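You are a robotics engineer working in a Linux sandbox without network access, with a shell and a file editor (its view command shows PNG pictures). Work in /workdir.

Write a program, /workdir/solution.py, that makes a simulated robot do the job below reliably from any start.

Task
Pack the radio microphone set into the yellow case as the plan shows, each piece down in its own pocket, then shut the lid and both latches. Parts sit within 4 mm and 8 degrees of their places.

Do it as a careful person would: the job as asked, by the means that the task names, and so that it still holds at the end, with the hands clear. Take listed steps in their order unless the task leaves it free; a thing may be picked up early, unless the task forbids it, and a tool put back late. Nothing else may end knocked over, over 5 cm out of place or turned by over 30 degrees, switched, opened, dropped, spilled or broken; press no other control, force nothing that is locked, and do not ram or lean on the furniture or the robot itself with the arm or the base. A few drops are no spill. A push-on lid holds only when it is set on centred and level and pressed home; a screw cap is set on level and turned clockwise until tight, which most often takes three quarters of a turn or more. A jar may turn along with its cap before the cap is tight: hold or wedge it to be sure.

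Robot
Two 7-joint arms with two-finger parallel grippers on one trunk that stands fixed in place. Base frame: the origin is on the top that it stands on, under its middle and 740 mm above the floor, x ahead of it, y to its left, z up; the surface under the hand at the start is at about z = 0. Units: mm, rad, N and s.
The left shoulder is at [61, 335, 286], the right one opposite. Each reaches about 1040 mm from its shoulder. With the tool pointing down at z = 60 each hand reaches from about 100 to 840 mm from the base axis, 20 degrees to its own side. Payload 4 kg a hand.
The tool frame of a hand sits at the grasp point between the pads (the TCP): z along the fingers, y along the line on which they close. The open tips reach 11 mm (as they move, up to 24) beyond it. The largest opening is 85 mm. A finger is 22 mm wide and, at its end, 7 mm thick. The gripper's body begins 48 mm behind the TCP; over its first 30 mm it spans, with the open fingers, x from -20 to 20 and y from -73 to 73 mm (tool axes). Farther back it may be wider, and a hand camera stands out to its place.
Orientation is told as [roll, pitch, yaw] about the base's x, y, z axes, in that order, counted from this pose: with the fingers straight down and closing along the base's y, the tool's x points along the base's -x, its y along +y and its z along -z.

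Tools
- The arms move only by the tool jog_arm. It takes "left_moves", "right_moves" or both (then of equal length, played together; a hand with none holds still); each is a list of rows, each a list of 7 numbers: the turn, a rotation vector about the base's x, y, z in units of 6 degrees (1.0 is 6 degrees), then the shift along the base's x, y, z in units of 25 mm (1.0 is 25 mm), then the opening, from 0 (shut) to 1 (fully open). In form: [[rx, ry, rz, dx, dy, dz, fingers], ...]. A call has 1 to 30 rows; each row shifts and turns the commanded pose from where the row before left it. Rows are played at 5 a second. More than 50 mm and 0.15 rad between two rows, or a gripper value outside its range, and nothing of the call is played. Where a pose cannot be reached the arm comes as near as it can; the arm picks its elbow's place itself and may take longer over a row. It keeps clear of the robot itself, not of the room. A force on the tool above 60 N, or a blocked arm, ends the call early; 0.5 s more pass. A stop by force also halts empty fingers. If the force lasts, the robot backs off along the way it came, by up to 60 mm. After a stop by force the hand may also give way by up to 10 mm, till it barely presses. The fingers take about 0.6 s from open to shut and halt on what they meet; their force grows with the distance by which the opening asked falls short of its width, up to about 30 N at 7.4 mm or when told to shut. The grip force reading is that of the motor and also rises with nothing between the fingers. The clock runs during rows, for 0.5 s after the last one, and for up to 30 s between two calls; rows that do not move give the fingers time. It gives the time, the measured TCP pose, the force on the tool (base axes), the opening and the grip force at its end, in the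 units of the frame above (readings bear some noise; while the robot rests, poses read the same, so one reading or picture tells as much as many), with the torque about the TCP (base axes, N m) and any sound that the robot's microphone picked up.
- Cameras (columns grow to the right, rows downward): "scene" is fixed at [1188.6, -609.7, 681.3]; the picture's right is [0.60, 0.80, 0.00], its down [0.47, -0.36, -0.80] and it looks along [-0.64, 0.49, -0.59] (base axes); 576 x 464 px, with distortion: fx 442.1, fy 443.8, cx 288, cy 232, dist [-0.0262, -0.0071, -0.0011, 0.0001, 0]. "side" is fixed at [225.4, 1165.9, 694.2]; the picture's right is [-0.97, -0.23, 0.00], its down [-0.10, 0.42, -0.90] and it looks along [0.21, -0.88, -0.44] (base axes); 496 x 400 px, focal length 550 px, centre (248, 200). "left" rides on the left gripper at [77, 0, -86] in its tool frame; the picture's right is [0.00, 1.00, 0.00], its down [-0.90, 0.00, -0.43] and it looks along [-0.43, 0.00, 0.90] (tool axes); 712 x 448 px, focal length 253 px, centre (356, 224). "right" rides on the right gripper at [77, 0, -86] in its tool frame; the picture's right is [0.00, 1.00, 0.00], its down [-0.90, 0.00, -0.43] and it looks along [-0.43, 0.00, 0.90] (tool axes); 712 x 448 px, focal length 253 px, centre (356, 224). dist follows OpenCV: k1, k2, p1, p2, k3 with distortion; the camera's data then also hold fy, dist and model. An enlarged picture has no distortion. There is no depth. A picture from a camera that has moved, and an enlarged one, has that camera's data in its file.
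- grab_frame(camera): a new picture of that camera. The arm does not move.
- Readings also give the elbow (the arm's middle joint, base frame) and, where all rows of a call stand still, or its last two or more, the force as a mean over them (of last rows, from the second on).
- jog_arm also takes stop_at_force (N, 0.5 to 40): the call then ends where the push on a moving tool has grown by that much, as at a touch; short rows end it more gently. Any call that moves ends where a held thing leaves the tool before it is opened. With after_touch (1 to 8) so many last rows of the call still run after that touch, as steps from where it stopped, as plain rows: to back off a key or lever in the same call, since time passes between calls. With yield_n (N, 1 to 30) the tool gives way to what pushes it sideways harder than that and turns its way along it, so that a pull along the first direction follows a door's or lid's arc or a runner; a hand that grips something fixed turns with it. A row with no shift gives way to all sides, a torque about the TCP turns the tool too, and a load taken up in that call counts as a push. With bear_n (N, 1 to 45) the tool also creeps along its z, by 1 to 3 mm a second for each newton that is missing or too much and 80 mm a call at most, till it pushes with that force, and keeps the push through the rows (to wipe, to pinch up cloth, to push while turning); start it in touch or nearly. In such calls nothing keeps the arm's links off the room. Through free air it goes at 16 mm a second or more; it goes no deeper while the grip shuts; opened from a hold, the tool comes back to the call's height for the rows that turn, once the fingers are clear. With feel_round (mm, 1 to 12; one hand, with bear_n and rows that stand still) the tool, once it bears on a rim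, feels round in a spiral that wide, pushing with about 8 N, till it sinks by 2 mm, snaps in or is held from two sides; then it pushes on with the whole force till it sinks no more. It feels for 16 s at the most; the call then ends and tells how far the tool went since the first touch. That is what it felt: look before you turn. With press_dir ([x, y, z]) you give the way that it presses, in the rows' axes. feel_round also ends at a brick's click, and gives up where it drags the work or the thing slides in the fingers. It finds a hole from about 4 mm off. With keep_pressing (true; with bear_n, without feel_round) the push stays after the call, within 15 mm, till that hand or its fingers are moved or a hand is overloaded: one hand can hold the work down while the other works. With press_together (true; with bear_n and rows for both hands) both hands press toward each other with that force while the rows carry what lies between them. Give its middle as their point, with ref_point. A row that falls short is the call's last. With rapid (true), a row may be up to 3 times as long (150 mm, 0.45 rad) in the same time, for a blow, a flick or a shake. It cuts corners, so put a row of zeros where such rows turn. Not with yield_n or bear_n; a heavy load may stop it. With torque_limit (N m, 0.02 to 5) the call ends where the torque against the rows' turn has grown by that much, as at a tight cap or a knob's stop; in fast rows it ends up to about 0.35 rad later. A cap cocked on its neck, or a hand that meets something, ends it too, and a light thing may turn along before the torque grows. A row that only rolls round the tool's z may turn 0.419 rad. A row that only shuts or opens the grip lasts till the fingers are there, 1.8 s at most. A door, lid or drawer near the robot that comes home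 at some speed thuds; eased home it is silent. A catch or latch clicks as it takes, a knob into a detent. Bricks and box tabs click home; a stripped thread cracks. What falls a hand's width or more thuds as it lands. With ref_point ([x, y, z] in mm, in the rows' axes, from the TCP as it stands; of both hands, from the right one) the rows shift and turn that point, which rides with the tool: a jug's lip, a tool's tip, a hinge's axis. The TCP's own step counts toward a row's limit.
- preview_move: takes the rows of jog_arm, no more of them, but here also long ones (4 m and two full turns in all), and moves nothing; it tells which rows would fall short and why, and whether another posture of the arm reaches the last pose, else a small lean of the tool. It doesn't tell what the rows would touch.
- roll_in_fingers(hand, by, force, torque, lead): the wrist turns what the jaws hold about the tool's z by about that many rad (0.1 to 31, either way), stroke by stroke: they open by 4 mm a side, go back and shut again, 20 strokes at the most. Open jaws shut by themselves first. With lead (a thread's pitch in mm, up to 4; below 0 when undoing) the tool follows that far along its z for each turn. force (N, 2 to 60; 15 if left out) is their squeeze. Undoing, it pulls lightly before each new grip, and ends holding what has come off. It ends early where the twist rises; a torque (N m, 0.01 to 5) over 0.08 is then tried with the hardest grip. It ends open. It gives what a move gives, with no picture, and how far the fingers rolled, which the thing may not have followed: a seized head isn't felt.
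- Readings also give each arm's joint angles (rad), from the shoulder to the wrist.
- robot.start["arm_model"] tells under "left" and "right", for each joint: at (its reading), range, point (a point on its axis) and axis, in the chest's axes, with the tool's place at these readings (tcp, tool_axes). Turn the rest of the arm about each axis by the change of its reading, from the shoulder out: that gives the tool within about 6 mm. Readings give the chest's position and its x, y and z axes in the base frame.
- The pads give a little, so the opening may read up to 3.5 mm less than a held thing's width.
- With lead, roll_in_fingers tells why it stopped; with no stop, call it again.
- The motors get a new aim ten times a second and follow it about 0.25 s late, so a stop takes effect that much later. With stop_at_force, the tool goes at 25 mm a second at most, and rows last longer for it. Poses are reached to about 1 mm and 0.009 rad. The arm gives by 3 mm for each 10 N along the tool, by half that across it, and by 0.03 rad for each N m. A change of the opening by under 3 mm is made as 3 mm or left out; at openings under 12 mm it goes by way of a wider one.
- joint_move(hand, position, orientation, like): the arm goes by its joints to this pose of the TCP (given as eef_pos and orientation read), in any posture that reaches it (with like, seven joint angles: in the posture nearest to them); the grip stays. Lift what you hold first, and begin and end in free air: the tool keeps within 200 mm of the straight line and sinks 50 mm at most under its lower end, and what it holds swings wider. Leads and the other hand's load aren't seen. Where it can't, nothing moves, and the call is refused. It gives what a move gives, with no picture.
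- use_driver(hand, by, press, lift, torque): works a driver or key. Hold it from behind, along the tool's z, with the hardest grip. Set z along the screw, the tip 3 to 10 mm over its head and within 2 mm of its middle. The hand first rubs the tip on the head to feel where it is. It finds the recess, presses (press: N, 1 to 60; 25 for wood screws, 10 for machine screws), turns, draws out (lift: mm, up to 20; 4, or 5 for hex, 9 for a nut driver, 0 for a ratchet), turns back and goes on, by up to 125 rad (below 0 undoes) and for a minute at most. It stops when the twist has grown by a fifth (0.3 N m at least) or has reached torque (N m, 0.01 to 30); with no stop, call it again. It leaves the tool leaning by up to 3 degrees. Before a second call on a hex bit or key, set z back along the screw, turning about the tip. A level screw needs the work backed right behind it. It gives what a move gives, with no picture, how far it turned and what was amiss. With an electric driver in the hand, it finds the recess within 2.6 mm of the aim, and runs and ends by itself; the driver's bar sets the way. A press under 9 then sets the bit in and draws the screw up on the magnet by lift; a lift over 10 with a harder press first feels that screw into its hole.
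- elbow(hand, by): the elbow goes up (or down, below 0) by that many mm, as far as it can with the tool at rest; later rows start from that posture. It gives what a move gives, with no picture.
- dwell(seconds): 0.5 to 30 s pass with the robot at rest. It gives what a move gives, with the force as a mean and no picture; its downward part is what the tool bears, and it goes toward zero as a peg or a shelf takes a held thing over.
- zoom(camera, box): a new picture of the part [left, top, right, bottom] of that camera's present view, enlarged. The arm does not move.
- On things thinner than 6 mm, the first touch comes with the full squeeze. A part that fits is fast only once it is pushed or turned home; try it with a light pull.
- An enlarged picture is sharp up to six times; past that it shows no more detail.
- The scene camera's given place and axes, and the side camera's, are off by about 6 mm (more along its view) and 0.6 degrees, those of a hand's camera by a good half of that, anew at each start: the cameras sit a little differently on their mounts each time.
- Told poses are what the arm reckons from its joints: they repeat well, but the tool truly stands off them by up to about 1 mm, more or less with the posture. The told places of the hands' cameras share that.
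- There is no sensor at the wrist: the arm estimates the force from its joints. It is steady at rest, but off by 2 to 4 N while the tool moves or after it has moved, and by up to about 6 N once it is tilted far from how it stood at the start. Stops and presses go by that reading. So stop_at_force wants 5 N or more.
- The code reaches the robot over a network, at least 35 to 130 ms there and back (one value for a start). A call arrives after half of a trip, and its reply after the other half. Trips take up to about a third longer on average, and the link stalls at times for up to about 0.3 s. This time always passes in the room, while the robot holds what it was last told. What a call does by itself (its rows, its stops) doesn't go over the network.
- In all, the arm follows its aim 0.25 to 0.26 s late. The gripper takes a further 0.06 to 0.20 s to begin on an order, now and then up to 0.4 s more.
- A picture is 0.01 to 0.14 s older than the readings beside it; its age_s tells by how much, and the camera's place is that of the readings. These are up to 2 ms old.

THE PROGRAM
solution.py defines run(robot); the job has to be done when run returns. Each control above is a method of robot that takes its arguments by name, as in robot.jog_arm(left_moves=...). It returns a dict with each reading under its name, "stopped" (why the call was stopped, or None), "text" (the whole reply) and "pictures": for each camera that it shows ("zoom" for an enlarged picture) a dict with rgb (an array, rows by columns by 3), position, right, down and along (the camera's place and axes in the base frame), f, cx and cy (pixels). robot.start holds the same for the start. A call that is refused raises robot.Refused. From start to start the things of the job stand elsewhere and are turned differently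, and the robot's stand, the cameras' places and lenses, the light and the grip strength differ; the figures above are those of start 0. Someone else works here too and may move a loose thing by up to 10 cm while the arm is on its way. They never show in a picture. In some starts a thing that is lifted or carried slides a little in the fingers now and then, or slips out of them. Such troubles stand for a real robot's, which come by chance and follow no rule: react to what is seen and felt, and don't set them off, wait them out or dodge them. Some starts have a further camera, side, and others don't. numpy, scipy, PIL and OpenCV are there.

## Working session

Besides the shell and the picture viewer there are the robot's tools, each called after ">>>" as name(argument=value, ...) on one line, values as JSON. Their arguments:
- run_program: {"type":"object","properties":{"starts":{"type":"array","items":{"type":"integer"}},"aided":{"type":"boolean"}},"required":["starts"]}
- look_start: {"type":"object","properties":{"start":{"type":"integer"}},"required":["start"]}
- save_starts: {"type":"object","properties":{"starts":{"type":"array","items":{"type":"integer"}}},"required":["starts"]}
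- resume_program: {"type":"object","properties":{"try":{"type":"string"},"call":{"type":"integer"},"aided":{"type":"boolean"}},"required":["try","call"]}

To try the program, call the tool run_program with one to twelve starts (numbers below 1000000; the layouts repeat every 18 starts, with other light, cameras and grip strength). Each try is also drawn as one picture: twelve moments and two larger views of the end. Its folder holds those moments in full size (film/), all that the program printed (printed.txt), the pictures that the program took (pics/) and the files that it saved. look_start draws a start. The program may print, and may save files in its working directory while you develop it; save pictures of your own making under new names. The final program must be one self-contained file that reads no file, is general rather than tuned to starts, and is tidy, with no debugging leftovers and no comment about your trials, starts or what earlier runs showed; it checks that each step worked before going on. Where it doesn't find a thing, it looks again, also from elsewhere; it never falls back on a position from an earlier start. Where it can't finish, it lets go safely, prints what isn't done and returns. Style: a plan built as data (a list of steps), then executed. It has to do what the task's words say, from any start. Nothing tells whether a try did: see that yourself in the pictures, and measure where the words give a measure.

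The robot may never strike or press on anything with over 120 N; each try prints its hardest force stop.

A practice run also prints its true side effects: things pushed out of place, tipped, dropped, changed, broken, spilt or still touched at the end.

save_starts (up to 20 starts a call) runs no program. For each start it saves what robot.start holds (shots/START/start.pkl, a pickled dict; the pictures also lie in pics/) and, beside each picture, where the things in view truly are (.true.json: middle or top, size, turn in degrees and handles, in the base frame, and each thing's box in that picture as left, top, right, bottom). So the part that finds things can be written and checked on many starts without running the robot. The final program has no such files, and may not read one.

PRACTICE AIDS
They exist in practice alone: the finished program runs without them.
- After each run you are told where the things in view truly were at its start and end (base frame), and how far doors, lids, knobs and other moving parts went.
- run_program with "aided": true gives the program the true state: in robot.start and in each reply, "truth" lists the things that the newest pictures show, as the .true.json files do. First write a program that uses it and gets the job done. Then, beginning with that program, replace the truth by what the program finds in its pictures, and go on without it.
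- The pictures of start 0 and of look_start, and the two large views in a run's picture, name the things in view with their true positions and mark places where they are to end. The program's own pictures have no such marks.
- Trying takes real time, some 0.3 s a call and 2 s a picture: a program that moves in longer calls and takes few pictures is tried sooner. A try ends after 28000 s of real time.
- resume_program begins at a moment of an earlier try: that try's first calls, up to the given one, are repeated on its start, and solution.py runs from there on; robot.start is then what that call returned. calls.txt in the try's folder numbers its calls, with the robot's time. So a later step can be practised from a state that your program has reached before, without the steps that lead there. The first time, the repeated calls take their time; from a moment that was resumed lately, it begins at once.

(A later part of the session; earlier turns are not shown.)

```bash
cd /workdir && sed -n 60,150p src/d_grasps.py; cat src/h_hand.py
```

```text
        sides += [(90, length, 2.5), (270, length, 2.5)] if length <= WIDEST_GRIP else []
        twists = (20, -20, 35, -35) if awkward else (0,)
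    found = []
    for (heading, span, cost), tilt, twist, roll in itertools.product(sides, TILTS, twists, rolls):
        if not (twist and span > width):
            frame = grasp_at(np.array(centre, float), np.radians(heading), tilt, span, below + 3 * abs(tilt) * (kind.form != "mic"))
            found.append(Grasp(Frame(axes=turn(roll)) @ frame, span, np.radians(twist), cost + (tilt / 0.3) ** 2 + abs(twist) / 8))
    return found


def seats(case, pocket):
    """The ways a piece fits its pocket; its print reads as on the plan where that can be done."""
    kind, place = pocket.kinds[0], case @ seat(pocket)
    if kind.form == "mic":
        return [Target(place @ Frame(axes=turn(roll)), FOAM_TOP + 1, 0.0) for roll in MIC_ROLLS]
    return [Target(place @ Frame.flat(0, 0, np.radians(angle)), FOAM_TOP + 1, 9.0 * bool(angle and kind.text))
            for angle in range(0, 360, 180 if kind.form == "box" else 90)]


def taking(piece, grasp):
    """The tool's pose at which it takes a piece."""
    return (piece.frame @ Frame.flat(0, 0, grasp.twist) @ grasp.frame).tool_pose()


def putting(target, tool, width):
    """The tool's pose at which it lets a piece go; tool is its frame in the piece's."""
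    frame = target.frame @ tool
    tips = frame(oblong(0, 0, tip_reach(width), 22, width + 14))
    return shifted(frame.tool_pose(), UP * max(0, target.floor - tips[:, 2].min()))


def over(pose, kind, target):
    """The pose above a place at which a carried piece clears everything in the case."""
    return shifted(pose, UP * (CARRY_BOTTOM - target.frame.origin[2] + kind.size[2] / 2))


def crowding(gap, least):
    return np.where(gap < least, np.inf, 12 / (np.abs(gap) + 1))


def stroke_costs(space, strokes, opening, least):
    """What straight strokes (from, to) cost in closeness and reach; infinite where there is no room."""
    share = np.array([0, 0.12, 0.3, 0.55, 1])[:, None]
    poses = np.concatenate([a + share * (b - a) for a, b in strokes])
    hand = space.gaps(poses, hand_spheres(opening)).reshape(len(strokes), -1).min(1)
    links, stretch = (part.reshape(len(strokes), -1) for part in space.arm_gaps(poses))
    strain = np.maximum(stretch.max(1) - 680, 0) / 20 + np.maximum(300 - stretch.min(1), 0) / 20
    return crowding(hand, least) + 4 * crowding(links.min(1), LINK_GAP + 2) + strain


def placings(space, kind, tool, width, targets, least=1.5):
    """(cost, target, pose) for each target at which a hand has room to set a piece down; tool is its frame in the piece's."""
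    def upright(target):
        _, across, along = (target.frame.axes @ tool.axes)[2]
        return abs(across) < 0.35 and along < -0.6

    targets = list(filter(upright, targets))
    if not targets:
        return []
    puts = [putting(target, tool, width) for target in targets]
    costs = stroke_costs(space, [(put, over(put, kind, target)) for put, target in zip(puts, targets)], width + LET_GO, least)
    falls = [put[2] - target.frame(tool.origin)[2] for put, target in zip(puts, targets)]
    return [(cost + target.cost + fall, target, put) for cost, target, put, fall in zip(costs, targets, puts, falls) if cost < np.inf and fall < 4]


def transfers(hand, solids, piece, targets, awkward=False):
    """(cost, transfer) for each way in which the hand has room to take the piece and to set it down."""
    arm, space = hand.arm, Space(hand.arm, solids)
    own, skin = Solids(piece.solids()), piece.skin()
    found = []
    for grasp in grasps(piece, awkward):
        take = taking(piece, grasp)
        if not space.arm.elbow_up(take[None])[3][0]:
            continue
        turned = (piece.frame @ Frame.flat(0, 0, grasp.twist))(skin[:, :3])
        rises = [UP] + ([unit(arm.wrist(take) - take[:3]) / np.cos(take[4])] if abs(take[4]) > 0.1 else [])
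        takes = []
        for rise, spare in itertools.product(rises, (28, 15)):
            span = (grasp.width + 22 * abs(np.sin(grasp.twist))) / np.cos(grasp.twist)
            opening = min(span + spare, FULL_OPENING)
            spheres = hand_spheres(opening)
            touch = own.clearance(Frame.of_tool(take)(spheres[:, :3]) + np.outer([0, 12, 25], rise)[:, None], spheres[:, 3])
            lifted = space.for_hand.clearance(turned + np.outer([12, 30, 50, HOVER], rise)[:, None], skin[:, 3])
            if touch.min() > 1 and (lifted.min() > 4 or rise is UP and not grasp.twist):
                cost = stroke_costs(space, [(take, shifted(take, HOVER * rise))], opening, 3)[0]
                takes.append((cost + 20 / spare + (rise is not UP), opening, rise))
        takes = sorted((option for option in takes if option[0] < np.inf), key=lambda option: option[0])
        if not takes:
            continue
        for cost, target, put in placings(space, piece.kind, grasp.frame, grasp.width, targets):
            cost += grasp.cost + np.linalg.norm(take[:3] - arm.shoulder) / 250 + np.linalg.norm(take[:3] - put[:3]) / 100
# ---------------------------------------------------------------- the hands

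ROW_SHIFT, ROW_TURN, MOST_ROWS = 46.0, 0.14, 30
TOUCH = 8.0     # the growth of force that counts as a touch


class Setback(Exception):
    """Something did not go as it should; the step can be tried anew."""


def attempt(name, action, *arguments):
    """Whether an action went through; tells of the setback if not."""
    try:
        action(*arguments)
    except Setback as setback:
        print(f"{name}: {setback}")
        return False
    return True


def eased(a, b, stride):
    """Poses from a to b, one for each row, that start and end slowly."""
    turned = Rotation.from_euler("xyz", [a[3:], (a[3:] + b[3:]) / 2])
    swing = max(np.linalg.norm(b[3:] - a[3:]), 2 * (turned[1] * turned[0].inv()).magnitude())
    count = int(np.ceil(max(1.5 * np.linalg.norm(b[:3] - a[:3]) / stride, 1.7 * swing / ROW_TURN, 1)))
    share = np.arange(1, count + 1) / count
    return a + np.outer(share ** 2 * (3 - 2 * share), b - a)


class Hand:
    """One arm with its gripper and camera; aim is the commanded pose, pose the measured one."""

    def __init__(self, robot, side):
        self.robot, self.side = robot, side
        self.arm = Arm(side, robot.start)
        self.aim = np.zeros(6)
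        self.read(robot.start)
        self.aim, self.grip, self.mount = self.pose, FULL_OPENING, Frame()
        self.load = self.grasp = self.held = None   # the piece in the fingers, how it was taken, and its frame in the tool's
        self.first_picture = self.picture(robot.start["pictures"][side])
        self.lens = self.tool.inverse() @ self.first_picture.told
        self.field = cv2.erode(self.first_picture.open_view(), np.ones((31, 31), np.uint8))
        self.park = np.r_[self.arm.shoulder + (200, 270 * np.sign(self.arm.shoulder[1]), 100), 0, 0, 0]
        self.park[5] = wrap(self.arm.bearing(self.park) + np.pi)
        self.parked = self.arm.solids(self.arm.posture(self.park), FULL_OPENING)

    @property
    def idle(self):
        return np.linalg.norm(self.aim[:3] - self.park[:3]) < 15

    def read(self, reply):
        side = self.side
        self.tool = Frame.of_tool(np.r_[reply[f"{side}_eef_pos"], reply[f"{side}_orientation"]])
        self.pose = self.tool.tool_pose(self.aim[5])
        self.joints = np.array(reply[f"{side}_joint angles"])
        self.opening, self.squeeze = reply[f"{side}_opening"], reply[f"{side}_gripper_force"]
        self.force = np.array(reply[f"{side}_contact_force"])
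        self.stopped, self.heard = reply.get("stopped"), str(reply.get("heard"))

    def moves(self, poses):
        """The rows that lead from the aim through poses."""
        path = np.r_[self.aim[None], poses]
        turns = Rotation.from_euler("xyz", path[:, 3:])
        rows = np.c_[(turns[1:] * turns[:-1].inv()).as_rotvec() / np.radians(6), np.diff(path[:, :3], axis=0) / 25,
                     np.full(len(poses), self.grip / FULL_OPENING)]
        return {f"{self.side}_moves": rows.tolist()}

    def can(self, poses):
        """Whether the robot itself sees no hindrance along legs through poses; True if the way is too long to ask about."""
        try:
            return "fall short" not in self.robot.preview_move(**self.moves(between([self.aim, *poses], 1000, 0.7)[1:]))["text"]
        except self.robot.Refused:
            return True

    def play(self, poses, **options):
        """Runs one row for each pose; False if the robot stopped on the way."""
        for first in range(0, len(poses), MOST_ROWS):
            part = np.array(poses[first:first + MOST_ROWS])
            reply = self.robot.jog_arm(**self.moves(part), **options)
            self.aim = part[-1]
            self.read(reply)
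            if self.stopped:
                self.aim = self.pose
                return False
        return True

    def near(self, pose):
        """The pose with the yaw that lies nearest to the hand's."""
        return np.r_[pose[:5], self.aim[5] + wrap(pose[5] - self.aim[5])]

    def off(self, pose):
        """How far the tool stands from a pose, counting a turn as it shows 100 mm away."""
        return np.linalg.norm((self.pose - pose) * (1, 1, 1, 100, 100, 100))

    def rest(self):
        """Lets the arm come to rest."""
        self.read(self.robot.dwell(seconds=0.5))

    def go(self, *poses, stride=ROW_SHIFT):
        """Moves through free air along straight legs, and comes to rest."""
        legs = [eased(a, b, stride) for a, b in zip((self.aim, *poses), poses) if np.abs(b - a).max() > 1e-6]
        if legs and not self.play(np.concatenate(legs)):
            raise Setback(f"the {self.side} hand was stopped ({self.stopped})")
        self.rest()
        short, self.aim = self.off(self.aim), self.pose
        if short > 5:
            raise Setback(f"the {self.side} hand fell short")

    def back_off(self, pose):
        """Moves away from what the hand touched; its aim may have sunk under the load, and the parting may stop it."""
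        for _ in range(3):
            self.play(eased(self.aim, pose, 25))
            self.rest()
            self.aim = self.pose
            if self.off(pose) < 5:
                return
        raise Setback(f"the {self.side} hand cannot back off")

    def feel(self, pose, stride=5.0):
        """Moves slowly toward a pose till the hand touches something; gives how far short it ended."""
        if self.play(between([self.aim, pose], stride)[1:], stop_at_force=TOUCH):
            self.rest()
        return np.linalg.norm(self.pose[:3] - pose[:3])

    def bear(self, force, **options):
        """Pushes down on what the hand touches."""
        self.play([self.aim] * 5, bear_n=force, press_dir=[0, 0, -1], **options)
        self.aim = self.pose

    def fingers(self, opening):
        self.grip = float(np.clip(opening, 0, FULL_OPENING))
        self.play([self.aim])
        self.rest()

    def jump(self, pose):
        """Goes to a pose by the joints, into the posture with the elbow on top; False if it cannot."""
        like = self.arm.posture(pose)
        try:
            reply = self.robot.joint_move(hand=self.side, position=pose[:3].tolist(), orientation=wrap(pose[3:]).tolist(),
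                                          like=like.tolist())
        except self.robot.Refused:
            return False
        self.aim = pose
        self.read(reply)
        self.aim = self.pose
        return self.off(pose) < 10 and np.abs(self.joints - like).max() < 0.8

    def eye(self, pose):
        return Frame.of_tool(pose) @ self.lens @ self.mount

    def picture(self, shot):
        return Picture(shot, self.mount, self.tool, self.opening)

    def look(self, centre=None, radius=0.0):
        """A new picture; given a ball, one that is enlarged to show it."""
        wide = self.first_picture
        if centre is not None:
            corners = np.array(list(itertools.product((-1, 1), repeat=3))) * (radius, radius, 0.4 * radius)
            pixels = wide.pixels(self.eye(self.pose).local(centre) + corners)
            half = wide.size / 2 * np.clip((np.ptp(pixels, axis=0) / wide.size).max(), 1 / 6, 1)
            if half[0] < 0.4 * wide.size[0]:
                middle = np.clip((pixels.min(0) + pixels.max(0)) / 2, half, wide.size - half)
                box = np.r_[middle - half, middle + half].tolist()
                return self.picture(self.robot.zoom(camera=self.side, box=box)["pictures"]["zoom"])
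        return self.picture(self.robot.grab_frame(camera=self.side)["pictures"][self.side])

    def shares(self, pose, points, facing, near, blockers):
        """How well (0 to 1) the camera shows each point from a pose; it shows best from within near."""
        eye = self.eye(pose)
        seen = eye.local(points)
        shares = (seen[:, 2] > 60) * sample(self.field, self.first_picture.pixels(seen))
        shares *= np.clip(near / np.linalg.norm(seen, axis=1), 0, 1) ** 2 * np.clip((unit(eye.origin - points) @ facing - 0.5) / 0.3, 0, 1)
        shares[shares > 0] *= ~blockers.hide(eye.origin, points[shares > 0])
        return shares
```

```bash
cd /workdir && cat src/i_workplace.py
```

```text
# ---------------------------------------------------------------- getting about and looking round

SAFE_HEIGHT = 400.0     # above the open lid and the plan
SEARCH_RADIUS = 720.0   # how far from the case pieces are looked for
FALL_REACH = 250.0      # how far from where it was last seen a piece may lie fallen
FALLEN_IN_CASE = 75.0   # about the height of a piece's middle that lies on the foam or on other pieces


class Workplace:
    """The two hands and what they have seen. One hand works while the other is parked."""

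    def __init__(self, robot):
        self.robot = robot
        self.hands = [Hand(robot, side) for side in ("left", "right")]
        self.scene = Scene()
        self.wanted = {pocket: pocket.kinds[0] for pocket in POCKETS}
        self.spots = []     # places on the table where pieces have stood
        self.lost = []      # where pieces were last seen that are now missing
        self.unrest = 0     # the setbacks since a piece last went in; they vary the choice of grasp and place
        self.dice = np.random.default_rng(1)

    def other(self, hand):
        return self.hands[hand is self.hands[0]]

    def solids(self, hand, without=None):
        other = self.other(hand)
        return self.scene.solids(without) + other.arm.solids(other.joints, other.opening)

    def blockers(self, hand, without=None):
        """What can hide something from a hand's camera."""
        return Solids(self.solids(hand, without) + hand.arm.solids(hand.joints, hand.opening)[:3])

    def travel(self, hand, goal):
        """Takes a hand, with what it holds, to a pose by a clear route."""
        load = hand.load
        spheres = load_spheres(load, hand.held, hand.opening) if load else hand_spheres(max(hand.opening, hand.grip))
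        route = Space(hand.arm, self.solids(hand, load)).route(hand.joints, hand.aim, goal, spheres, bool(load), approved=hand.can)
        if route is None:
            raise Setback(f"the {hand.side} hand has no clear way")
        hand.go(*route.poses, stride=34.0 if load else ROW_SHIFT)

    def swing_out(self, hand):
        """Raises a hand above everything, and brings its arm by the joints to where it parks."""
        reach = hand.aim[:2] - hand.arm.shoulder[:2]
        high = np.r_[hand.arm.shoulder[:2] + reach * min(1, 440 / np.linalg.norm(reach)), SAFE_HEIGHT + 50, hand.aim[3:]]
        for goal in (np.r_[hand.aim[:2], max(hand.aim[2], SAFE_HEIGHT - 20), hand.aim[3:]], high):
            hand.play(eased(hand.aim, goal, ROW_SHIFT))
            hand.aim = hand.pose
        if hand.pose[2] < SAFE_HEIGHT - 30 or not hand.jump(shifted(hand.park, 60 * UP)):
            raise Setback(f"the {hand.side} arm cannot take up its working posture")
        hand.go(np.r_[hand.park[:5], hand.aim[5]])

    def raise_hands(self):
        for hand in self.hands:
            if not hand.idle:
                self.swing_out(hand)

    def park(self, hand):
        """Takes a hand out of the way, and its arm back into the posture with the elbow on top."""
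        if not hand.idle and not attempt("park a hand", self.travel, hand, hand.park):
            hand.feel(shifted(hand.aim, np.clip(hand.aim[2] - 300, -100, 0) * hand.tool.axes[:, 2]))
            hand.aim = hand.pose
            if not attempt("park a hand", self.travel, hand, hand.park):
                self.swing_out(hand)
        if np.abs(hand.joints - hand.arm.posture(hand.park)).max() > 0.4:
            hand.jump(hand.park)

    def withdraw(self):
        for hand in self.hands:
            self.park(hand)

    def cleared(self, hand, poses):
        """Parks the other hand; whether this one can then go through some poses."""
        self.park(self.other(hand))
        return hand.can(poses)

    def visit(self, points, worth, heights, near, hands=None, facing=UP, suits=lambda pose: True):
        """Takes a hand to where it best sees these points; gives the hand and how well it sees each."""
        options = []
        for hand in hands or self.hands:
            solids = self.scene.solids() + self.other(hand).parked
            space, blockers = Space(hand.arm, solids), Solids([*solids, hand.arm.base])
            count = 700
            aims = points[self.dice.choice(len(points), count, p=worth / worth.sum())]
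            height = self.dice.uniform(*heights, count)
            poses = np.c_[aims[:, :2] + facing[:2] * height[:, None] + self.dice.normal(0, 0.4, (count, 2)) * height[:, None], height,
                          np.zeros(count), self.dice.uniform(-0.45, 0.5, count), self.dice.uniform(-np.pi, np.pi, count)]
            links, stretch = space.arm_gaps(poses)
            poses = poses[(links > 25) & (stretch > 260) & (stretch < 700) & np.array([suits(pose) for pose in poses])][:130]
            for pose in poses[space.gaps(poses, hand_spheres(FULL_OPENING)) > 35] if len(poses) else []:
                shares = hand.shares(pose, points, facing, near, blockers)
                gain = shares @ worth / (1 + np.linalg.norm(pose[:3] - hand.aim[:3]) / 3000)
                options.append((gain, hand, pose, shares, space))
        for gain, hand, pose, shares, space in sorted(options, key=lambda option: -option[0])[:15]:
            route = gain > 0 and space.route(hand.joints, hand.aim, pose, hand_spheres(FULL_OPENING), detours=25)
            if route and self.cleared(hand, route.poses):
                hand.grip = FULL_OPENING
                hand.go(*route.poses)
                return hand, shares
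        raise Setback("no hand gets a view of the place")

    def empty_pockets(self):
        return [pocket for pocket in POCKETS if all(piece.pocket is not pocket for piece in self.scene.pieces)]

    def packed(self):
        return [piece for piece in self.scene.pieces if piece.pocket]

    def loose(self):
        return [piece for piece in self.scene.pieces if not piece.pocket]

    def missing(self):
        """The kinds of piece that are neither packed nor seen on the table."""
        kinds = list(THE_SET)
        for piece in self.scene.pieces:
            kinds.remove(piece.kind)
        return kinds

    def lose(self, piece):
        """Forgets where a piece is, so that it is looked for anew."""
        self.scene.pieces.remove(piece)
        self.lost.append(piece.frame.origin)

    def see_case(self, hand, picture, reach):
        """Fits the open case to a picture; False if it does not show within that reach of where it was."""
        case = self.scene.case
        frame, found = refine(picture, open_case_edges(self.empty_pockets()), case.frame, (reach / 2, reach / 2, 0.7, 0.003, 0.003, reach / 300),
                              self.blockers(hand), reaches=np.geomspace(reach, 1, 4))
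        if found.support < 0.5 - 4 / max(found.count, 1):
            return False
        case.frame = Frame.flat(*frame.origin[:2], frame.yaw)
        return True

    def hunt_case(self, hand, picture, reach, swing):
        """Finds the open case in a picture though it has been shifted and turned; False if it does not show."""
        case = self.scene.case
        before = case.frame
        case.frame = locate([picture], case_marks(), before, reach, swing)[1]
        frames = [case.frame @ Frame.flat(0, 0, yaw) for yaw in np.radians(np.arange(-4, 4.1, 1))]
        case.frame = search([picture], open_case_edges(self.empty_pockets()), frames, 15, 3, self.blockers(hand))[0][1]
        if self.see_case(hand, picture, 6):
            return True
        case.frame = before
        return False

    def find_case(self):
        """Finds the case and the plan roughly from all cameras, then the case from above."""
        pictures = [hand.first_picture for hand in self.hands]
        pictures += [Picture(shot) for name, shot in self.robot.start["pictures"].items() if name not in ("left", "right")]
        pictures += [hand.look() for hand in self.hands]
        self.scene.case = Case(locate(pictures, case_marks(), Frame((400, 0, 0)), 800)[1])
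        self.scene.board = locate(pictures, board_marks(), Frame((400, 0, 0)), 900)[1]
        points = self.scene.case.frame([(pocket.x, pocket.y, FOAM_TOP) for pocket in POCKETS])
        hand, _ = self.visit(points, np.ones(len(points)), (SAFE_HEIGHT - 15, SAFE_HEIGHT + 30), 450)
        if not self.hunt_case(hand, hand.look(), 250, np.pi):
            raise Setback("the case is not in sight")

    def calibrate_cameras(self):
        """Finds how each hand's camera truly sits, from views of the empty case."""
        case = self.scene.case
        points = case.frame([(pocket.x, pocket.y, FOAM_TOP) for pocket in POCKETS])
        pictures = {}
        for hand in sorted(self.hands, key=lambda hand: np.linalg.norm(hand.aim[:3] - case.frame.origin)):
            yaws = []
            for heights in ((250, 330), (150, 200), (150, 200)):
                self.visit(points, np.ones(len(points)), heights, 260, [hand],
                           suits=lambda pose: all(abs(wrap(pose[5] - yaw)) > 1.2 for yaw in yaws))
                yaws.append(hand.aim[5])
                pictures.setdefault(hand, []).append(hand.look(points.mean(0), 170))
        frame, mounts, found = calibrate(case.frame, list(pictures.values()))
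        if found.support < 0.45:
            self.find_case()
            raise Setback("the views of the case do not agree")
        case.frame = frame
        for hand, mount in zip(pictures, mounts):
            hand.mount = mount

    def read_plan(self):
        """Reads from the plan which of two like pieces goes where."""
        pairs = [pocket for pocket in POCKETS if len(pocket.kinds) > 1]
        sheet = sheet_frame(self.scene.board)
        points = self.scene.board(np.concatenate([patch(pocket) for pocket in POCKETS]))
        hand, _ = self.visit(points + 6 * sheet.axes[:, 2], np.ones(len(points)), (250, SAFE_HEIGHT), 500, facing=sheet.axes[:, 2])
        picture = hand.look(points.mean(0), 250)
        score, board = locate([picture], board_marks(), self.scene.board, 200)
        board, found = refine(picture, sheet_edges, board, (6, 6, 0, 0, 0, 0.04), reaches=(8, 5, 3))
        if score < 0.3 or found.support < 0.35:
            raise Setback("the plan is not in sight")
        self.scene.board = board
        for pocket in pairs:
            pixels = picture.project(board(patch(pocket)))
            self.wanted[pocket] = max(pocket.kinds, key=lambda kind: sample(picture.channel(kind.tint), pixels).mean())
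        if len({self.wanted[pocket] for pocket in pairs}) < len(pairs):
            raise Setback("the plan cannot be read")

    def notice(self, hand, picture):
        """Takes a closer look at whatever in a picture could be a missing piece that stands on the table."""
        for tint in ("red", "blue", "green", "orange", "gold", "pale"):
            for point in hints(picture, tint):
                kinds = {kind for kind in self.missing() if kind.tint == tint or kind is TIN and tint == "pale"}
                blockers = self.blockers(hand)
                if np.linalg.norm(point - self.scene.case.frame.origin) > SEARCH_RADIUS:
                    continue
                if blockers.clearance(point[None, None], 0)[0] < 6 or blockers.hide(picture.camera.origin, point[None])[0]:
                    continue
                guesses = [(match(picture, kind, point, 30 if kind.size[0] > 100 else 20, blockers), kind)
                           for kind in kinds if kind.text or not self.lost]
                for guess, kind in sorted(guesses, key=lambda pair: -pair[0].score):
                    if guess.score > LIKELY + 0.1 * (tint == "pale") and guess.shown > 0.75 and self.identify(hand, kind, guess.frame):
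                        break

    def identify(self, hand, kind, guess):
        """Keeps a piece if an enlarged picture shows it where it is guessed to be; its print tells which way round it is."""
        picture = hand.look(guess.origin, max(kind.size) / 2 + 25)
        found = match(picture, kind, guess.origin, 12, self.blockers(hand))
        ahead, back = read_label(picture, kind, found.frame) if kind.text else (1, 0)
        if found.score < SURE or found.shown < 0.75 or max(ahead, back) < LEGIBLE:
            return False
        self.scene.pieces.append(Piece(kind, found.frame @ Frame.flat(0, 0, np.pi * (back > ahead))))
        self.spots += [found.frame.origin * (1, 1, 0)] * (not self.lost)
        return True

    def notice_fallen(self, picture, inspected):
        """Inspects the patches in a picture that could be a lost piece, the nearest to where one was last seen first."""
        def distance(point):
            return min(np.linalg.norm((point - last)[:2]) for last in self.lost)

        for kind in set(self.missing()):
            alike = [solid for piece in self.scene.pieces if kind.tint in ("pale", piece.kind.tint) for solid in piece.solids()]
            if kind is TIN:
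                alike += [solid for solid in self.scene.case.solids() if solid.name != "foam"]
            points = hints(picture, kind.tint, alike + board_solids(self.scene.board))
            for point in sorted(points, key=distance)[:3]:
                high = picture.on_level(picture.project(point), FALLEN_IN_CASE)[0]
                point = high if self.scene.case.holds(high) else picture.on_level(picture.project(point), 30)[0]
                if kind not in self.missing() or distance(point) > (FALL_REACH if kind.form == "box" else SEARCH_RADIUS):
                    continue
                if all(other is not kind or np.linalg.norm(point - place) > 20 for other, place in inspected):
                    inspected.append((kind, point))
                    self.inspect(kind, point)

    def look_round(self, point, radius):
        """Enlarged pictures of a ball from up to three sides."""
        pictures = []
        for bearing in self.scene.case.frame.yaw + np.radians([-90, 0, 180, 90]):
            facing = turn(yaw=bearing) @ unit(np.array([0.7, 0, 1]))
            try:
                hand, _ = self.visit(point[None], np.ones(1), (190, 260), 260, facing=facing,
                                     suits=lambda pose: unit(self.hands[0].eye(pose).origin - point) @ facing > 0.92)
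            except Setback:
                continue
            pictures.append(hand.look(point, radius))
            if len(pictures) == 3:
                break
        return pictures

    def inspect(self, kind, point):
        """Keeps a piece that lies near a point in whatever way; one that has fallen into its pocket counts as packed."""
        pictures = self.look_round(point, max(kind.size) / 2 + 45)
        if len(pictures) < 2:
            return
        found = match_fallen(pictures, kind, point, self.scene.solids())
        if found.score < SURE:
            return
        piece = Piece(kind, oriented(pictures, kind, found.frame))
        if not piece.turns:
            piece.frame = standing(kind, piece.frame.origin, piece.frame.yaw)
        local, axis = self.scene.case.frame.inverse() @ piece.frame, 0 if kind.form == "mic" else 2
        for pocket in self.empty_pockets():
            off = seat(pocket).inverse() @ local
            if self.wanted[pocket] is kind and np.linalg.norm(off.origin) < 3.5 and off.axes[axis, axis] > 0.995:
                piece.pocket, piece.seat = pocket, Frame(seat(pocket).origin, local.axes)
        self.scene.pieces.append(piece)

    def sweep(self, around, reach, heights, views):
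        """Looks over a part of the table, from where it shows most that is not yet seen, till no piece is missing."""
        steps = np.linspace(-reach, reach, 31)
        cells = np.array([(around[0] + x, around[1] + y, 40) for x in steps for y in steps if np.hypot(x, y) < reach])
        cells[self.scene.case.holds(cells) & bool(self.lost), 2] = CARRY_BOTTOM
        unseen, inspected = np.exp(-2 * (np.linalg.norm((cells - around)[:, :2], axis=1) / reach) ** 2), []
        for _ in range(views):
            if not self.missing():
                return
            gaps = Solids(self.scene.solids()[1:]).clearance(cells[:, None], 0, far=500)
            hand, shares = self.visit(cells, unseen * (gaps > 15) * np.exp(-(gaps / 200) ** 2) + 1e-9, heights, heights[1] + 30)
            picture = hand.look()
            self.notice(hand, picture)
            if self.lost:
                self.notice_fallen(picture, inspected)
            unseen = unseen * (1 - 0.9 * shares)

    def survey(self):
        """Looks for the missing pieces: first where they were last seen, then all over the table."""
        for last in self.lost[::-1]:
            self.sweep(last, FALL_REACH, (200, 300), 3)
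        self.sweep(self.scene.case.frame.origin, SEARCH_RADIUS, (230, SAFE_HEIGHT), 8)
        if self.missing():
            raise Setback("not found: " + ", ".join(kind.name for kind in self.missing()))
        self.lost = []

    def track(self, hand, picture, piece):
        """Follows a loose piece in a picture; gives how far it has moved, or None if it does not show near where it was."""
        blockers = self.blockers(hand, piece)
        start = search([picture], piece_edges(piece.kind), [piece.frame], 9, 3, blockers)[0][1]
        found = settle([picture], piece.kind, start, blockers)
        moved = np.linalg.norm(found.frame.origin - piece.frame.origin)
        if found.score < (FAINT if moved < 3 else SURE):
            return None
        piece.frame = found.frame
        return moved

    def review(self, hand, wanted):
        """Looks anew at the wanted piece under a hand, and at the loose ones around it."""
        picture, changed = hand.look(), []
        for piece in self.loose():
            shown = judge(picture, piece_edges(piece.kind), piece.frame, self.blockers(hand, piece)).shown
            if piece is wanted or shown > 0.55 and np.linalg.norm(piece.frame.origin - picture.camera.origin) < 330:
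                moved = self.track(hand, picture, piece)
                if moved is None and (piece is wanted or shown > 0.8):
                    self.lose(piece)
                if piece not in self.scene.pieces or moved and moved > 8:
                    changed.append(piece.kind.name)
        if changed:
            raise Setback("not where it was: " + ", ".join(changed))
```

```bash
cd /workdir && cat src/j_packing.py src/l_job.py src/z_plan.py
```

```text
# ---------------------------------------------------------------- moving the pieces

FOAM_SQUEEZE = 6.0      # how far a windshield is squashed to hold it
EMPTY, SLACK = 8.0, 0.8 # fingers that stand closer than this, or squeeze less, hold nothing
SUNK = 11.0             # a piece that stops closer than this over its seat is past the pocket's rim
EASY_REACH = 660.0      # from a shoulder, on the level


class Mover(Workplace):
    """Takes pieces up, and sets them down in a pocket or on the table."""

    def choose(self, pieces, targets, awkward=False, suits=lambda target: True):
        """The cheapest transfer of one of the pieces that an arm can go through, with the poses that lead to it, or None."""
        options = []
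        for piece, hand in itertools.product(pieces, self.hands):
            solids = self.scene.solids(piece) + self.other(hand).parked
            options += [(cost + hand.idle, transfer, solids) for cost, transfer in transfers(hand, solids, piece, targets, awkward)]
        extra = Counter({transfer.grasp.frame: self.dice.uniform(0, 2 * self.unrest) for _, transfer, _ in options})
        for _ in range(min(len(options), 40)):
            _, transfer, solids = options.pop(np.argmin([cost + extra[t.grasp.frame] + extra[t.target.frame] for cost, t, _ in options]))
            if not suits(transfer.target):
                extra[transfer.target.frame] += 100
                continue
            ways = rehearse(transfer, solids)
            if ways and self.cleared(transfer.hand, ways[0] + ways[1]):
                return transfer, ways[0]
            extra[transfer.grasp.frame] += 2
            extra[transfer.target.frame] += 0.5
        return None

    def places(self, piece):
        """Targets on the handiest spots of the table, at which the piece is no farther from upright than now."""
        spots, skin, case = np.array(self.spots), piece.skin(), self.scene.case.frame
        room = Solids(self.scene.solids(piece)[1:])
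        gaps = room.clearance(spots[:, None] + 30 * UP, 0, far=200)
        reaches = np.array([np.linalg.norm((spots - hand.arm.shoulder)[:, :2], axis=1) for hand in self.hands])
        merits = gaps - 200 * (case.local(spots)[:, 1] > 100) - 200 * (reaches.min(0) < 200)
        best = np.unique([np.argsort(1000 * (reach > EASY_REACH) - merits)[:3] for reach in reaches])
        targets = [Target(Frame.flat(*spots[index, :2], case.yaw + yaw) @ frame, 2.0, 20 * turns - merits[index] / 40)
                   for index in best for yaw in np.radians(range(0, 360, 45))
                   for frame, turns in rests(piece.kind) if turns <= piece.turns]
        return [target for target in targets if room.clearance(target.frame(skin[:, :3])[None], skin[:, 3])[0] > 10]

    def take(self, transfer, way_in):
        """Goes over the piece, grips it and lifts it."""
        hand, piece, grasp = transfer[:3]
        hand.grip = transfer.opening
        hand.go(*way_in)
        self.review(hand, piece)
        pose = hand.near(taking(piece, grasp))
        hover = shifted(pose, HOVER * transfer.rise)
        hand.go(shifted(pose, 45 * transfer.rise))
        if hand.feel(pose) > 4:
            hand.back_off(hover)
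            raise Setback(f"the fingers touched something at the {piece.kind.name}")
        soft = piece.kind is WINDSHIELD
        hand.fingers(grasp.width - FOAM_SQUEEZE if soft else 0)
        if not (soft or -4 < hand.opening - grasp.width < 2.5):
            hand.fingers(transfer.opening)
            hand.back_off(hover)
            self.lose(piece)
            raise Setback(f"the fingers missed the {piece.kind.name}")
        hand.load, hand.grasp, hand.held = piece, grasp, grasp.frame.inverse()
        hand.go(hover, stride=20)

    def watch_load(self, hand):
        """Sees how the piece lies in the fingers, and that it is still there; gives the picture."""
        picture, piece = hand.look(), hand.load
        found = see_held(picture, piece.kind, hand.grasp.frame.inverse())
        if found.score > LIKELY:
            hand.held = found.frame
        piece.frame = hand.tool @ hand.held
        if hand.opening < EMPTY or hand.squeeze < SLACK and found.score < SURE:
            hand.load = None
            self.lose(piece)
            raise Setback(f"the {piece.kind.name} has slipped out of the fingers")
        return picture

    def follow_case(self, hand, picture, reach=4.0):
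        """Sees where the open case stands; False if the hand had to rise to find it."""
        if self.see_case(hand, picture, reach):
            return True
        self.travel(hand, np.r_[hand.aim[:2], max(hand.aim[2], 260), hand.aim[3:]])
        picture = hand.look()
        if not (self.see_case(hand, picture, 6) or self.hunt_case(hand, picture, 130, 0.8)):
            raise Setback("the case is not where it was")
        return False

    def placing(self, hand, target):
        """The pose at which a hand sets its load on a target, as it now lies in the fingers."""
        piece = hand.load
        for _, _, pose in placings(Space(hand.arm, self.solids(hand, piece)), piece.kind, hand.held.inverse(), hand.grasp.width, [target], -1):
            return hand.near(pose)
        raise Setback(f"the {piece.kind.name} has slid too far in the fingers")

    def let_go(self, hand):
        """Opens the fingers a little and draws them up clear of the piece."""
        hand.load = None
        hand.fingers(hand.grasp.width + LET_GO)
        hand.back_off(shifted(hand.aim, HOVER * UP))

    def insert(self, hand, target, pocket):
        """Carries the piece over its pocket, lines it up by sight and lowers it till it sits."""
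        case, piece = self.scene.case, hand.load
        place = case.frame.inverse() @ target.frame
        clear = (FOAM_TOP + 6 - place.origin[2] + piece.kind.size[2] / 2) * UP

        def put():
            return self.placing(hand, target._replace(frame=case.frame @ place))

        for _ in range(4):
            self.travel(hand, over(put(), piece.kind, target))
            if not self.follow_case(hand, self.watch_load(hand)):
                continue
            self.travel(hand, over(put(), piece.kind, target))
            hand.go(shifted(put(), clear), stride=20)
            if not self.follow_case(hand, self.watch_load(hand), 2.5):
                continue
            hand.go(shifted(put(), clear), stride=10)
            home = put()
            if hand.feel(shifted(home, -0.7 * UP)) > SUNK:
                self.watch_load(hand)
                hand.bear(10.0, feel_round=4.5)
            if hand.pose[2] - home[2] < SUNK:
                break
            hand.back_off(shifted(home, clear))
        else:
            raise Setback(f"the {piece.kind.name} does not go into the {pocket.name}")
        piece.pocket, piece.seat = pocket, place
        self.let_go(hand)
        picture = hand.look()
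        if self.follow_case(hand, picture) and not self.sits(hand, picture, piece):
            self.lose(piece)
            raise Setback(f"the {piece.kind.name} does not sit in the {pocket.name}")
        self.unrest = 0

    def sits(self, hand, picture, piece):
        """Whether the picture shows a piece down in its pocket."""
        place = self.scene.case.frame @ piece.seat
        found = settle([picture], piece.kind, place, self.blockers(hand, piece), (1.5, 1.5, 3, 0.03, 0.03, 0.03))
        return found.score > SURE and np.linalg.norm(found.frame.origin - place.origin) < 4

    def set_down(self, hand, target):
        """Sets the piece that a hand holds on the table, and sees how it stands there."""
        piece = hand.load
        self.travel(hand, over(self.placing(hand, target), piece.kind, target))
        self.watch_load(hand)
        put = self.placing(hand, target)
        hand.go(over(put, piece.kind, target), shifted(put, 15 * UP), stride=25)
        if hand.feel(shifted(put, -3 * UP)) > 12:
            hand.back_off(over(put, piece.kind, target))
            self.watch_load(hand)
            self.spots = [spot for spot in self.spots if np.linalg.norm(spot[:2] - target.frame.origin[:2]) > 30] or self.spots
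            raise Setback(f"something is in the way of the {piece.kind.name}")
        piece.frame = target.frame
        self.let_go(hand)
        self.lose(piece)

    def put_away(self, hand):
        """Sets the piece that a hand holds on the best free spot that it can get to."""
        piece = hand.load
        self.watch_load(hand)
        space = Space(hand.arm, self.solids(hand, piece))
        options = placings(space, piece.kind, hand.held.inverse(), hand.grasp.width, self.places(piece))
        options.sort(key=lambda option: option[0] + 5 * abs(option[2][4]) + self.dice.uniform(0, 2 * self.unrest)
                     + np.linalg.norm(option[2][:3] - hand.aim[:3]) / 100)
        spheres = load_spheres(piece, hand.held, hand.grasp.width)
        for _, target, put in options[:25]:
            route = space.route(hand.joints, hand.aim, over(put, piece.kind, target), spheres, loaded=True)
            if route and hand.can([*route.poses, np.r_[put[:3], route.poses[-1][3:]]]):
                return self.set_down(hand, target)
        raise Setback(f"there is no place for the {piece.kind.name}")

    def free_hands(self):
        """Has the hands set down what they hold."""
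        for hand in self.hands:
            for _ in range(3):
                if hand.load:
                    attempt(f"free the {hand.side} hand", self.put_away, hand)
            if hand.load:
                raise Setback(f"the {hand.load.kind.name} cannot be set down")

    def recover(self):
        """Frees the hands after a setback, and takes them up and out of the way."""
        self.unrest += 1
        self.free_hands()
        for hand in self.hands:
            if hand.aim[2] < 200:
                attempt("raise a hand", self.travel, hand, np.r_[hand.aim[:2], 200, hand.aim[3:]])
        self.withdraw()
# ---------------------------------------------------------------- the job

class Job(Closer):
    """Decides how each pocket gets its piece."""

    def pack_directly(self, pieces, pocket, seats, awkward=False):
        """Moves one of the pieces straight into the pocket; False if no hand can."""
        chosen = self.choose(pieces, seats, awkward)
        if chosen:
            self.take(*chosen)
            self.insert(chosen[0].hand, chosen[0].target, pocket)
        return bool(chosen)

    def restage(self, piece, seats, lid=LID_OPEN, awkward=False):
        """Moves a piece to a free spot from which it can go on, with the lid at an angle meanwhile; False if no hand can."""
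        case, solids = self.scene.case, self.scene.solids(piece)

        def leads_on(target):
            moved = Piece(piece.kind, target.frame)
            onward = [place for place in self.places(moved) if Piece(piece.kind, place.frame).turns < moved.turns] if moved.turns else seats
            return any(transfers(hand, solids + self.other(hand).parked, moved, onward) for hand in self.hands)

        if lid != LID_OPEN:
            self.withdraw()
            case.lid = lid
            helps = self.choose([piece], self.places(piece), awkward, leads_on)
            case.lid = LID_OPEN
            if not helps:
                return False
            self.swing_lid(lid)
            self.withdraw()
        chosen = self.choose([piece], self.places(piece), awkward, leads_on)
        if chosen:
            self.take(*chosen)
            self.set_down(chosen[0].hand, chosen[0].target)
        elif lid != LID_OPEN:
            self.swing_lid(LID_OPEN)
        return bool(chosen)

    def make_room(self, piece):
        """Takes out a packed piece that keeps the fingers from a fallen one; False if there is none that a hand can take."""
        skin = piece.frame(piece.skin()[:, :3])[None]
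        gaps = {other: Solids(other.solids()).clearance(skin, 3.0)[0] for other in self.packed()}
        for other in sorted((other for other in gaps if gaps[other] < 35), key=lambda other: gaps[other] + 40 * (other.kind.form == "mic")):
            pocket, other.pocket = other.pocket, None
            if self.restage(other, seats(self.scene.case.frame, pocket)):
                return True
            other.pocket = pocket
        return False

    def get_ready(self):
        """Sees to it that the hands are free, the arms in a good posture, the lid wide open and all pieces known."""
        self.free_hands()
        for hand in self.hands:
            if abs(hand.joints[2]) > 0.9:
                self.park(hand)
        if self.scene.case.lid != LID_OPEN:
            self.swing_lid(LID_OPEN)
        self.survey()

    def pack(self, pocket, patient):
        """Fills a pocket; unless patient, it leaves it for later where the piece cannot go straight in."""
        for _ in range(8):
            self.get_ready()
            if pocket not in self.empty_pockets():
                return
            pieces = [piece for piece in self.loose() if piece.kind is self.wanted[pocket]]
            worst = max(pieces, key=lambda piece: piece.turns)
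            either_way = seats(self.scene.case.frame, pocket)
            as_planned = [target for target in either_way if not target.cost]
            if worst.turns and (self.restage(worst, as_planned) or self.make_room(worst)):
                continue
            upright = [piece for piece in pieces if not piece.turns]
            if self.pack_directly(upright, pocket, as_planned) or not patient:
                return
            if not (not worst.turns and self.restage(worst, as_planned)
                    or self.pack_directly(upright, pocket, either_way)
                    or any(self.restage(worst, either_way, lid, awkward) for awkward in (False, True) for lid in LID_RESTS)):
                break
        raise Setback(f"no hand has room to move the {self.wanted[pocket].name}")

    def check_pockets(self):
        """Sees each piece in its pocket once more, and packs anew any that is out of place."""
        for pocket in self.empty_pockets():
            self.pack(pocket, True)
        if self.empty_pockets():
            raise Setback("a pocket is empty")
        unseen = self.packed()
        for _ in range(3):
            points = np.array([self.scene.case.frame(piece.seat((0, 0, piece.kind.size[2] / 2 + 3))) for piece in unseen])
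            hand, _ = self.visit(points, np.ones(len(points)), (200, 300), 300)
            picture = hand.look(points.mean(0), 170)
            if self.follow_case(hand, picture):
                unseen = [piece for piece in unseen if not self.sits(hand, picture, piece)]
            if not unseen:
                return
        for piece in unseen:
            self.lose(piece)
        raise Setback("out of place: " + ", ".join(piece.kind.name for piece in unseen))

    def give_up(self):
        """Lets go safely of whatever the hands hold, and takes them clear."""
        for hand in self.hands:
            if hand.load:
                hand.feel(np.r_[hand.aim[:2], 20, hand.aim[3:]])
                attempt("let go", self.let_go, hand)
        attempt("take the hands clear", self.withdraw)
# ---------------------------------------------------------------- the plan

Step = namedtuple("Step", "name action arguments tries needed", defaults=((), 4, True))


def make_plan(job):
    latches = (("left", -100.0), ("right", 100.0))
    return [
        Step("raise the hands", job.raise_hands),
        Step("find the case", job.find_case),
        Step("calibrate the hand cameras", job.calibrate_cameras),
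        Step("read the plan", job.read_plan),
        Step("find the pieces", job.survey),
        *(Step(f"fill the {pocket.name} if that is easy", job.pack, (pocket, False), needed=False) for pocket in POCKETS),
        *(Step(f"fill the {pocket.name}", job.pack, (pocket, True), 6) for pocket in POCKETS),
        Step("check the pockets", job.check_pockets, tries=6),
        Step("shut the lid", job.shut_lid),
        *(Step(f"raise the {name} latch", job.raise_latch, (x,)) for name, x in latches),
        *(Step(f"press the {name} latch home", job.press_latch, (x,)) for name, x in latches),
        Step("take the hands clear", job.withdraw),
    ]


def carry_out(job, step):
    """Tries a step till it goes through, recovering after each setback; False if it never does."""
    for _ in range(step.tries):
        if attempt(step.name, step.action, *step.arguments):
            return True
        attempt("recover", job.recover)
    return False


def run(robot):
    job = Job(robot)
    plan = make_plan(job)
    for index, step in enumerate(plan):
        if not carry_out(job, step) and step.needed:
            job.give_up()
            print("Not done:", ", ".join(later.name for later in plan[index:]))
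            return
    print("The set is packed, and the lid and both latches are shut.")
```

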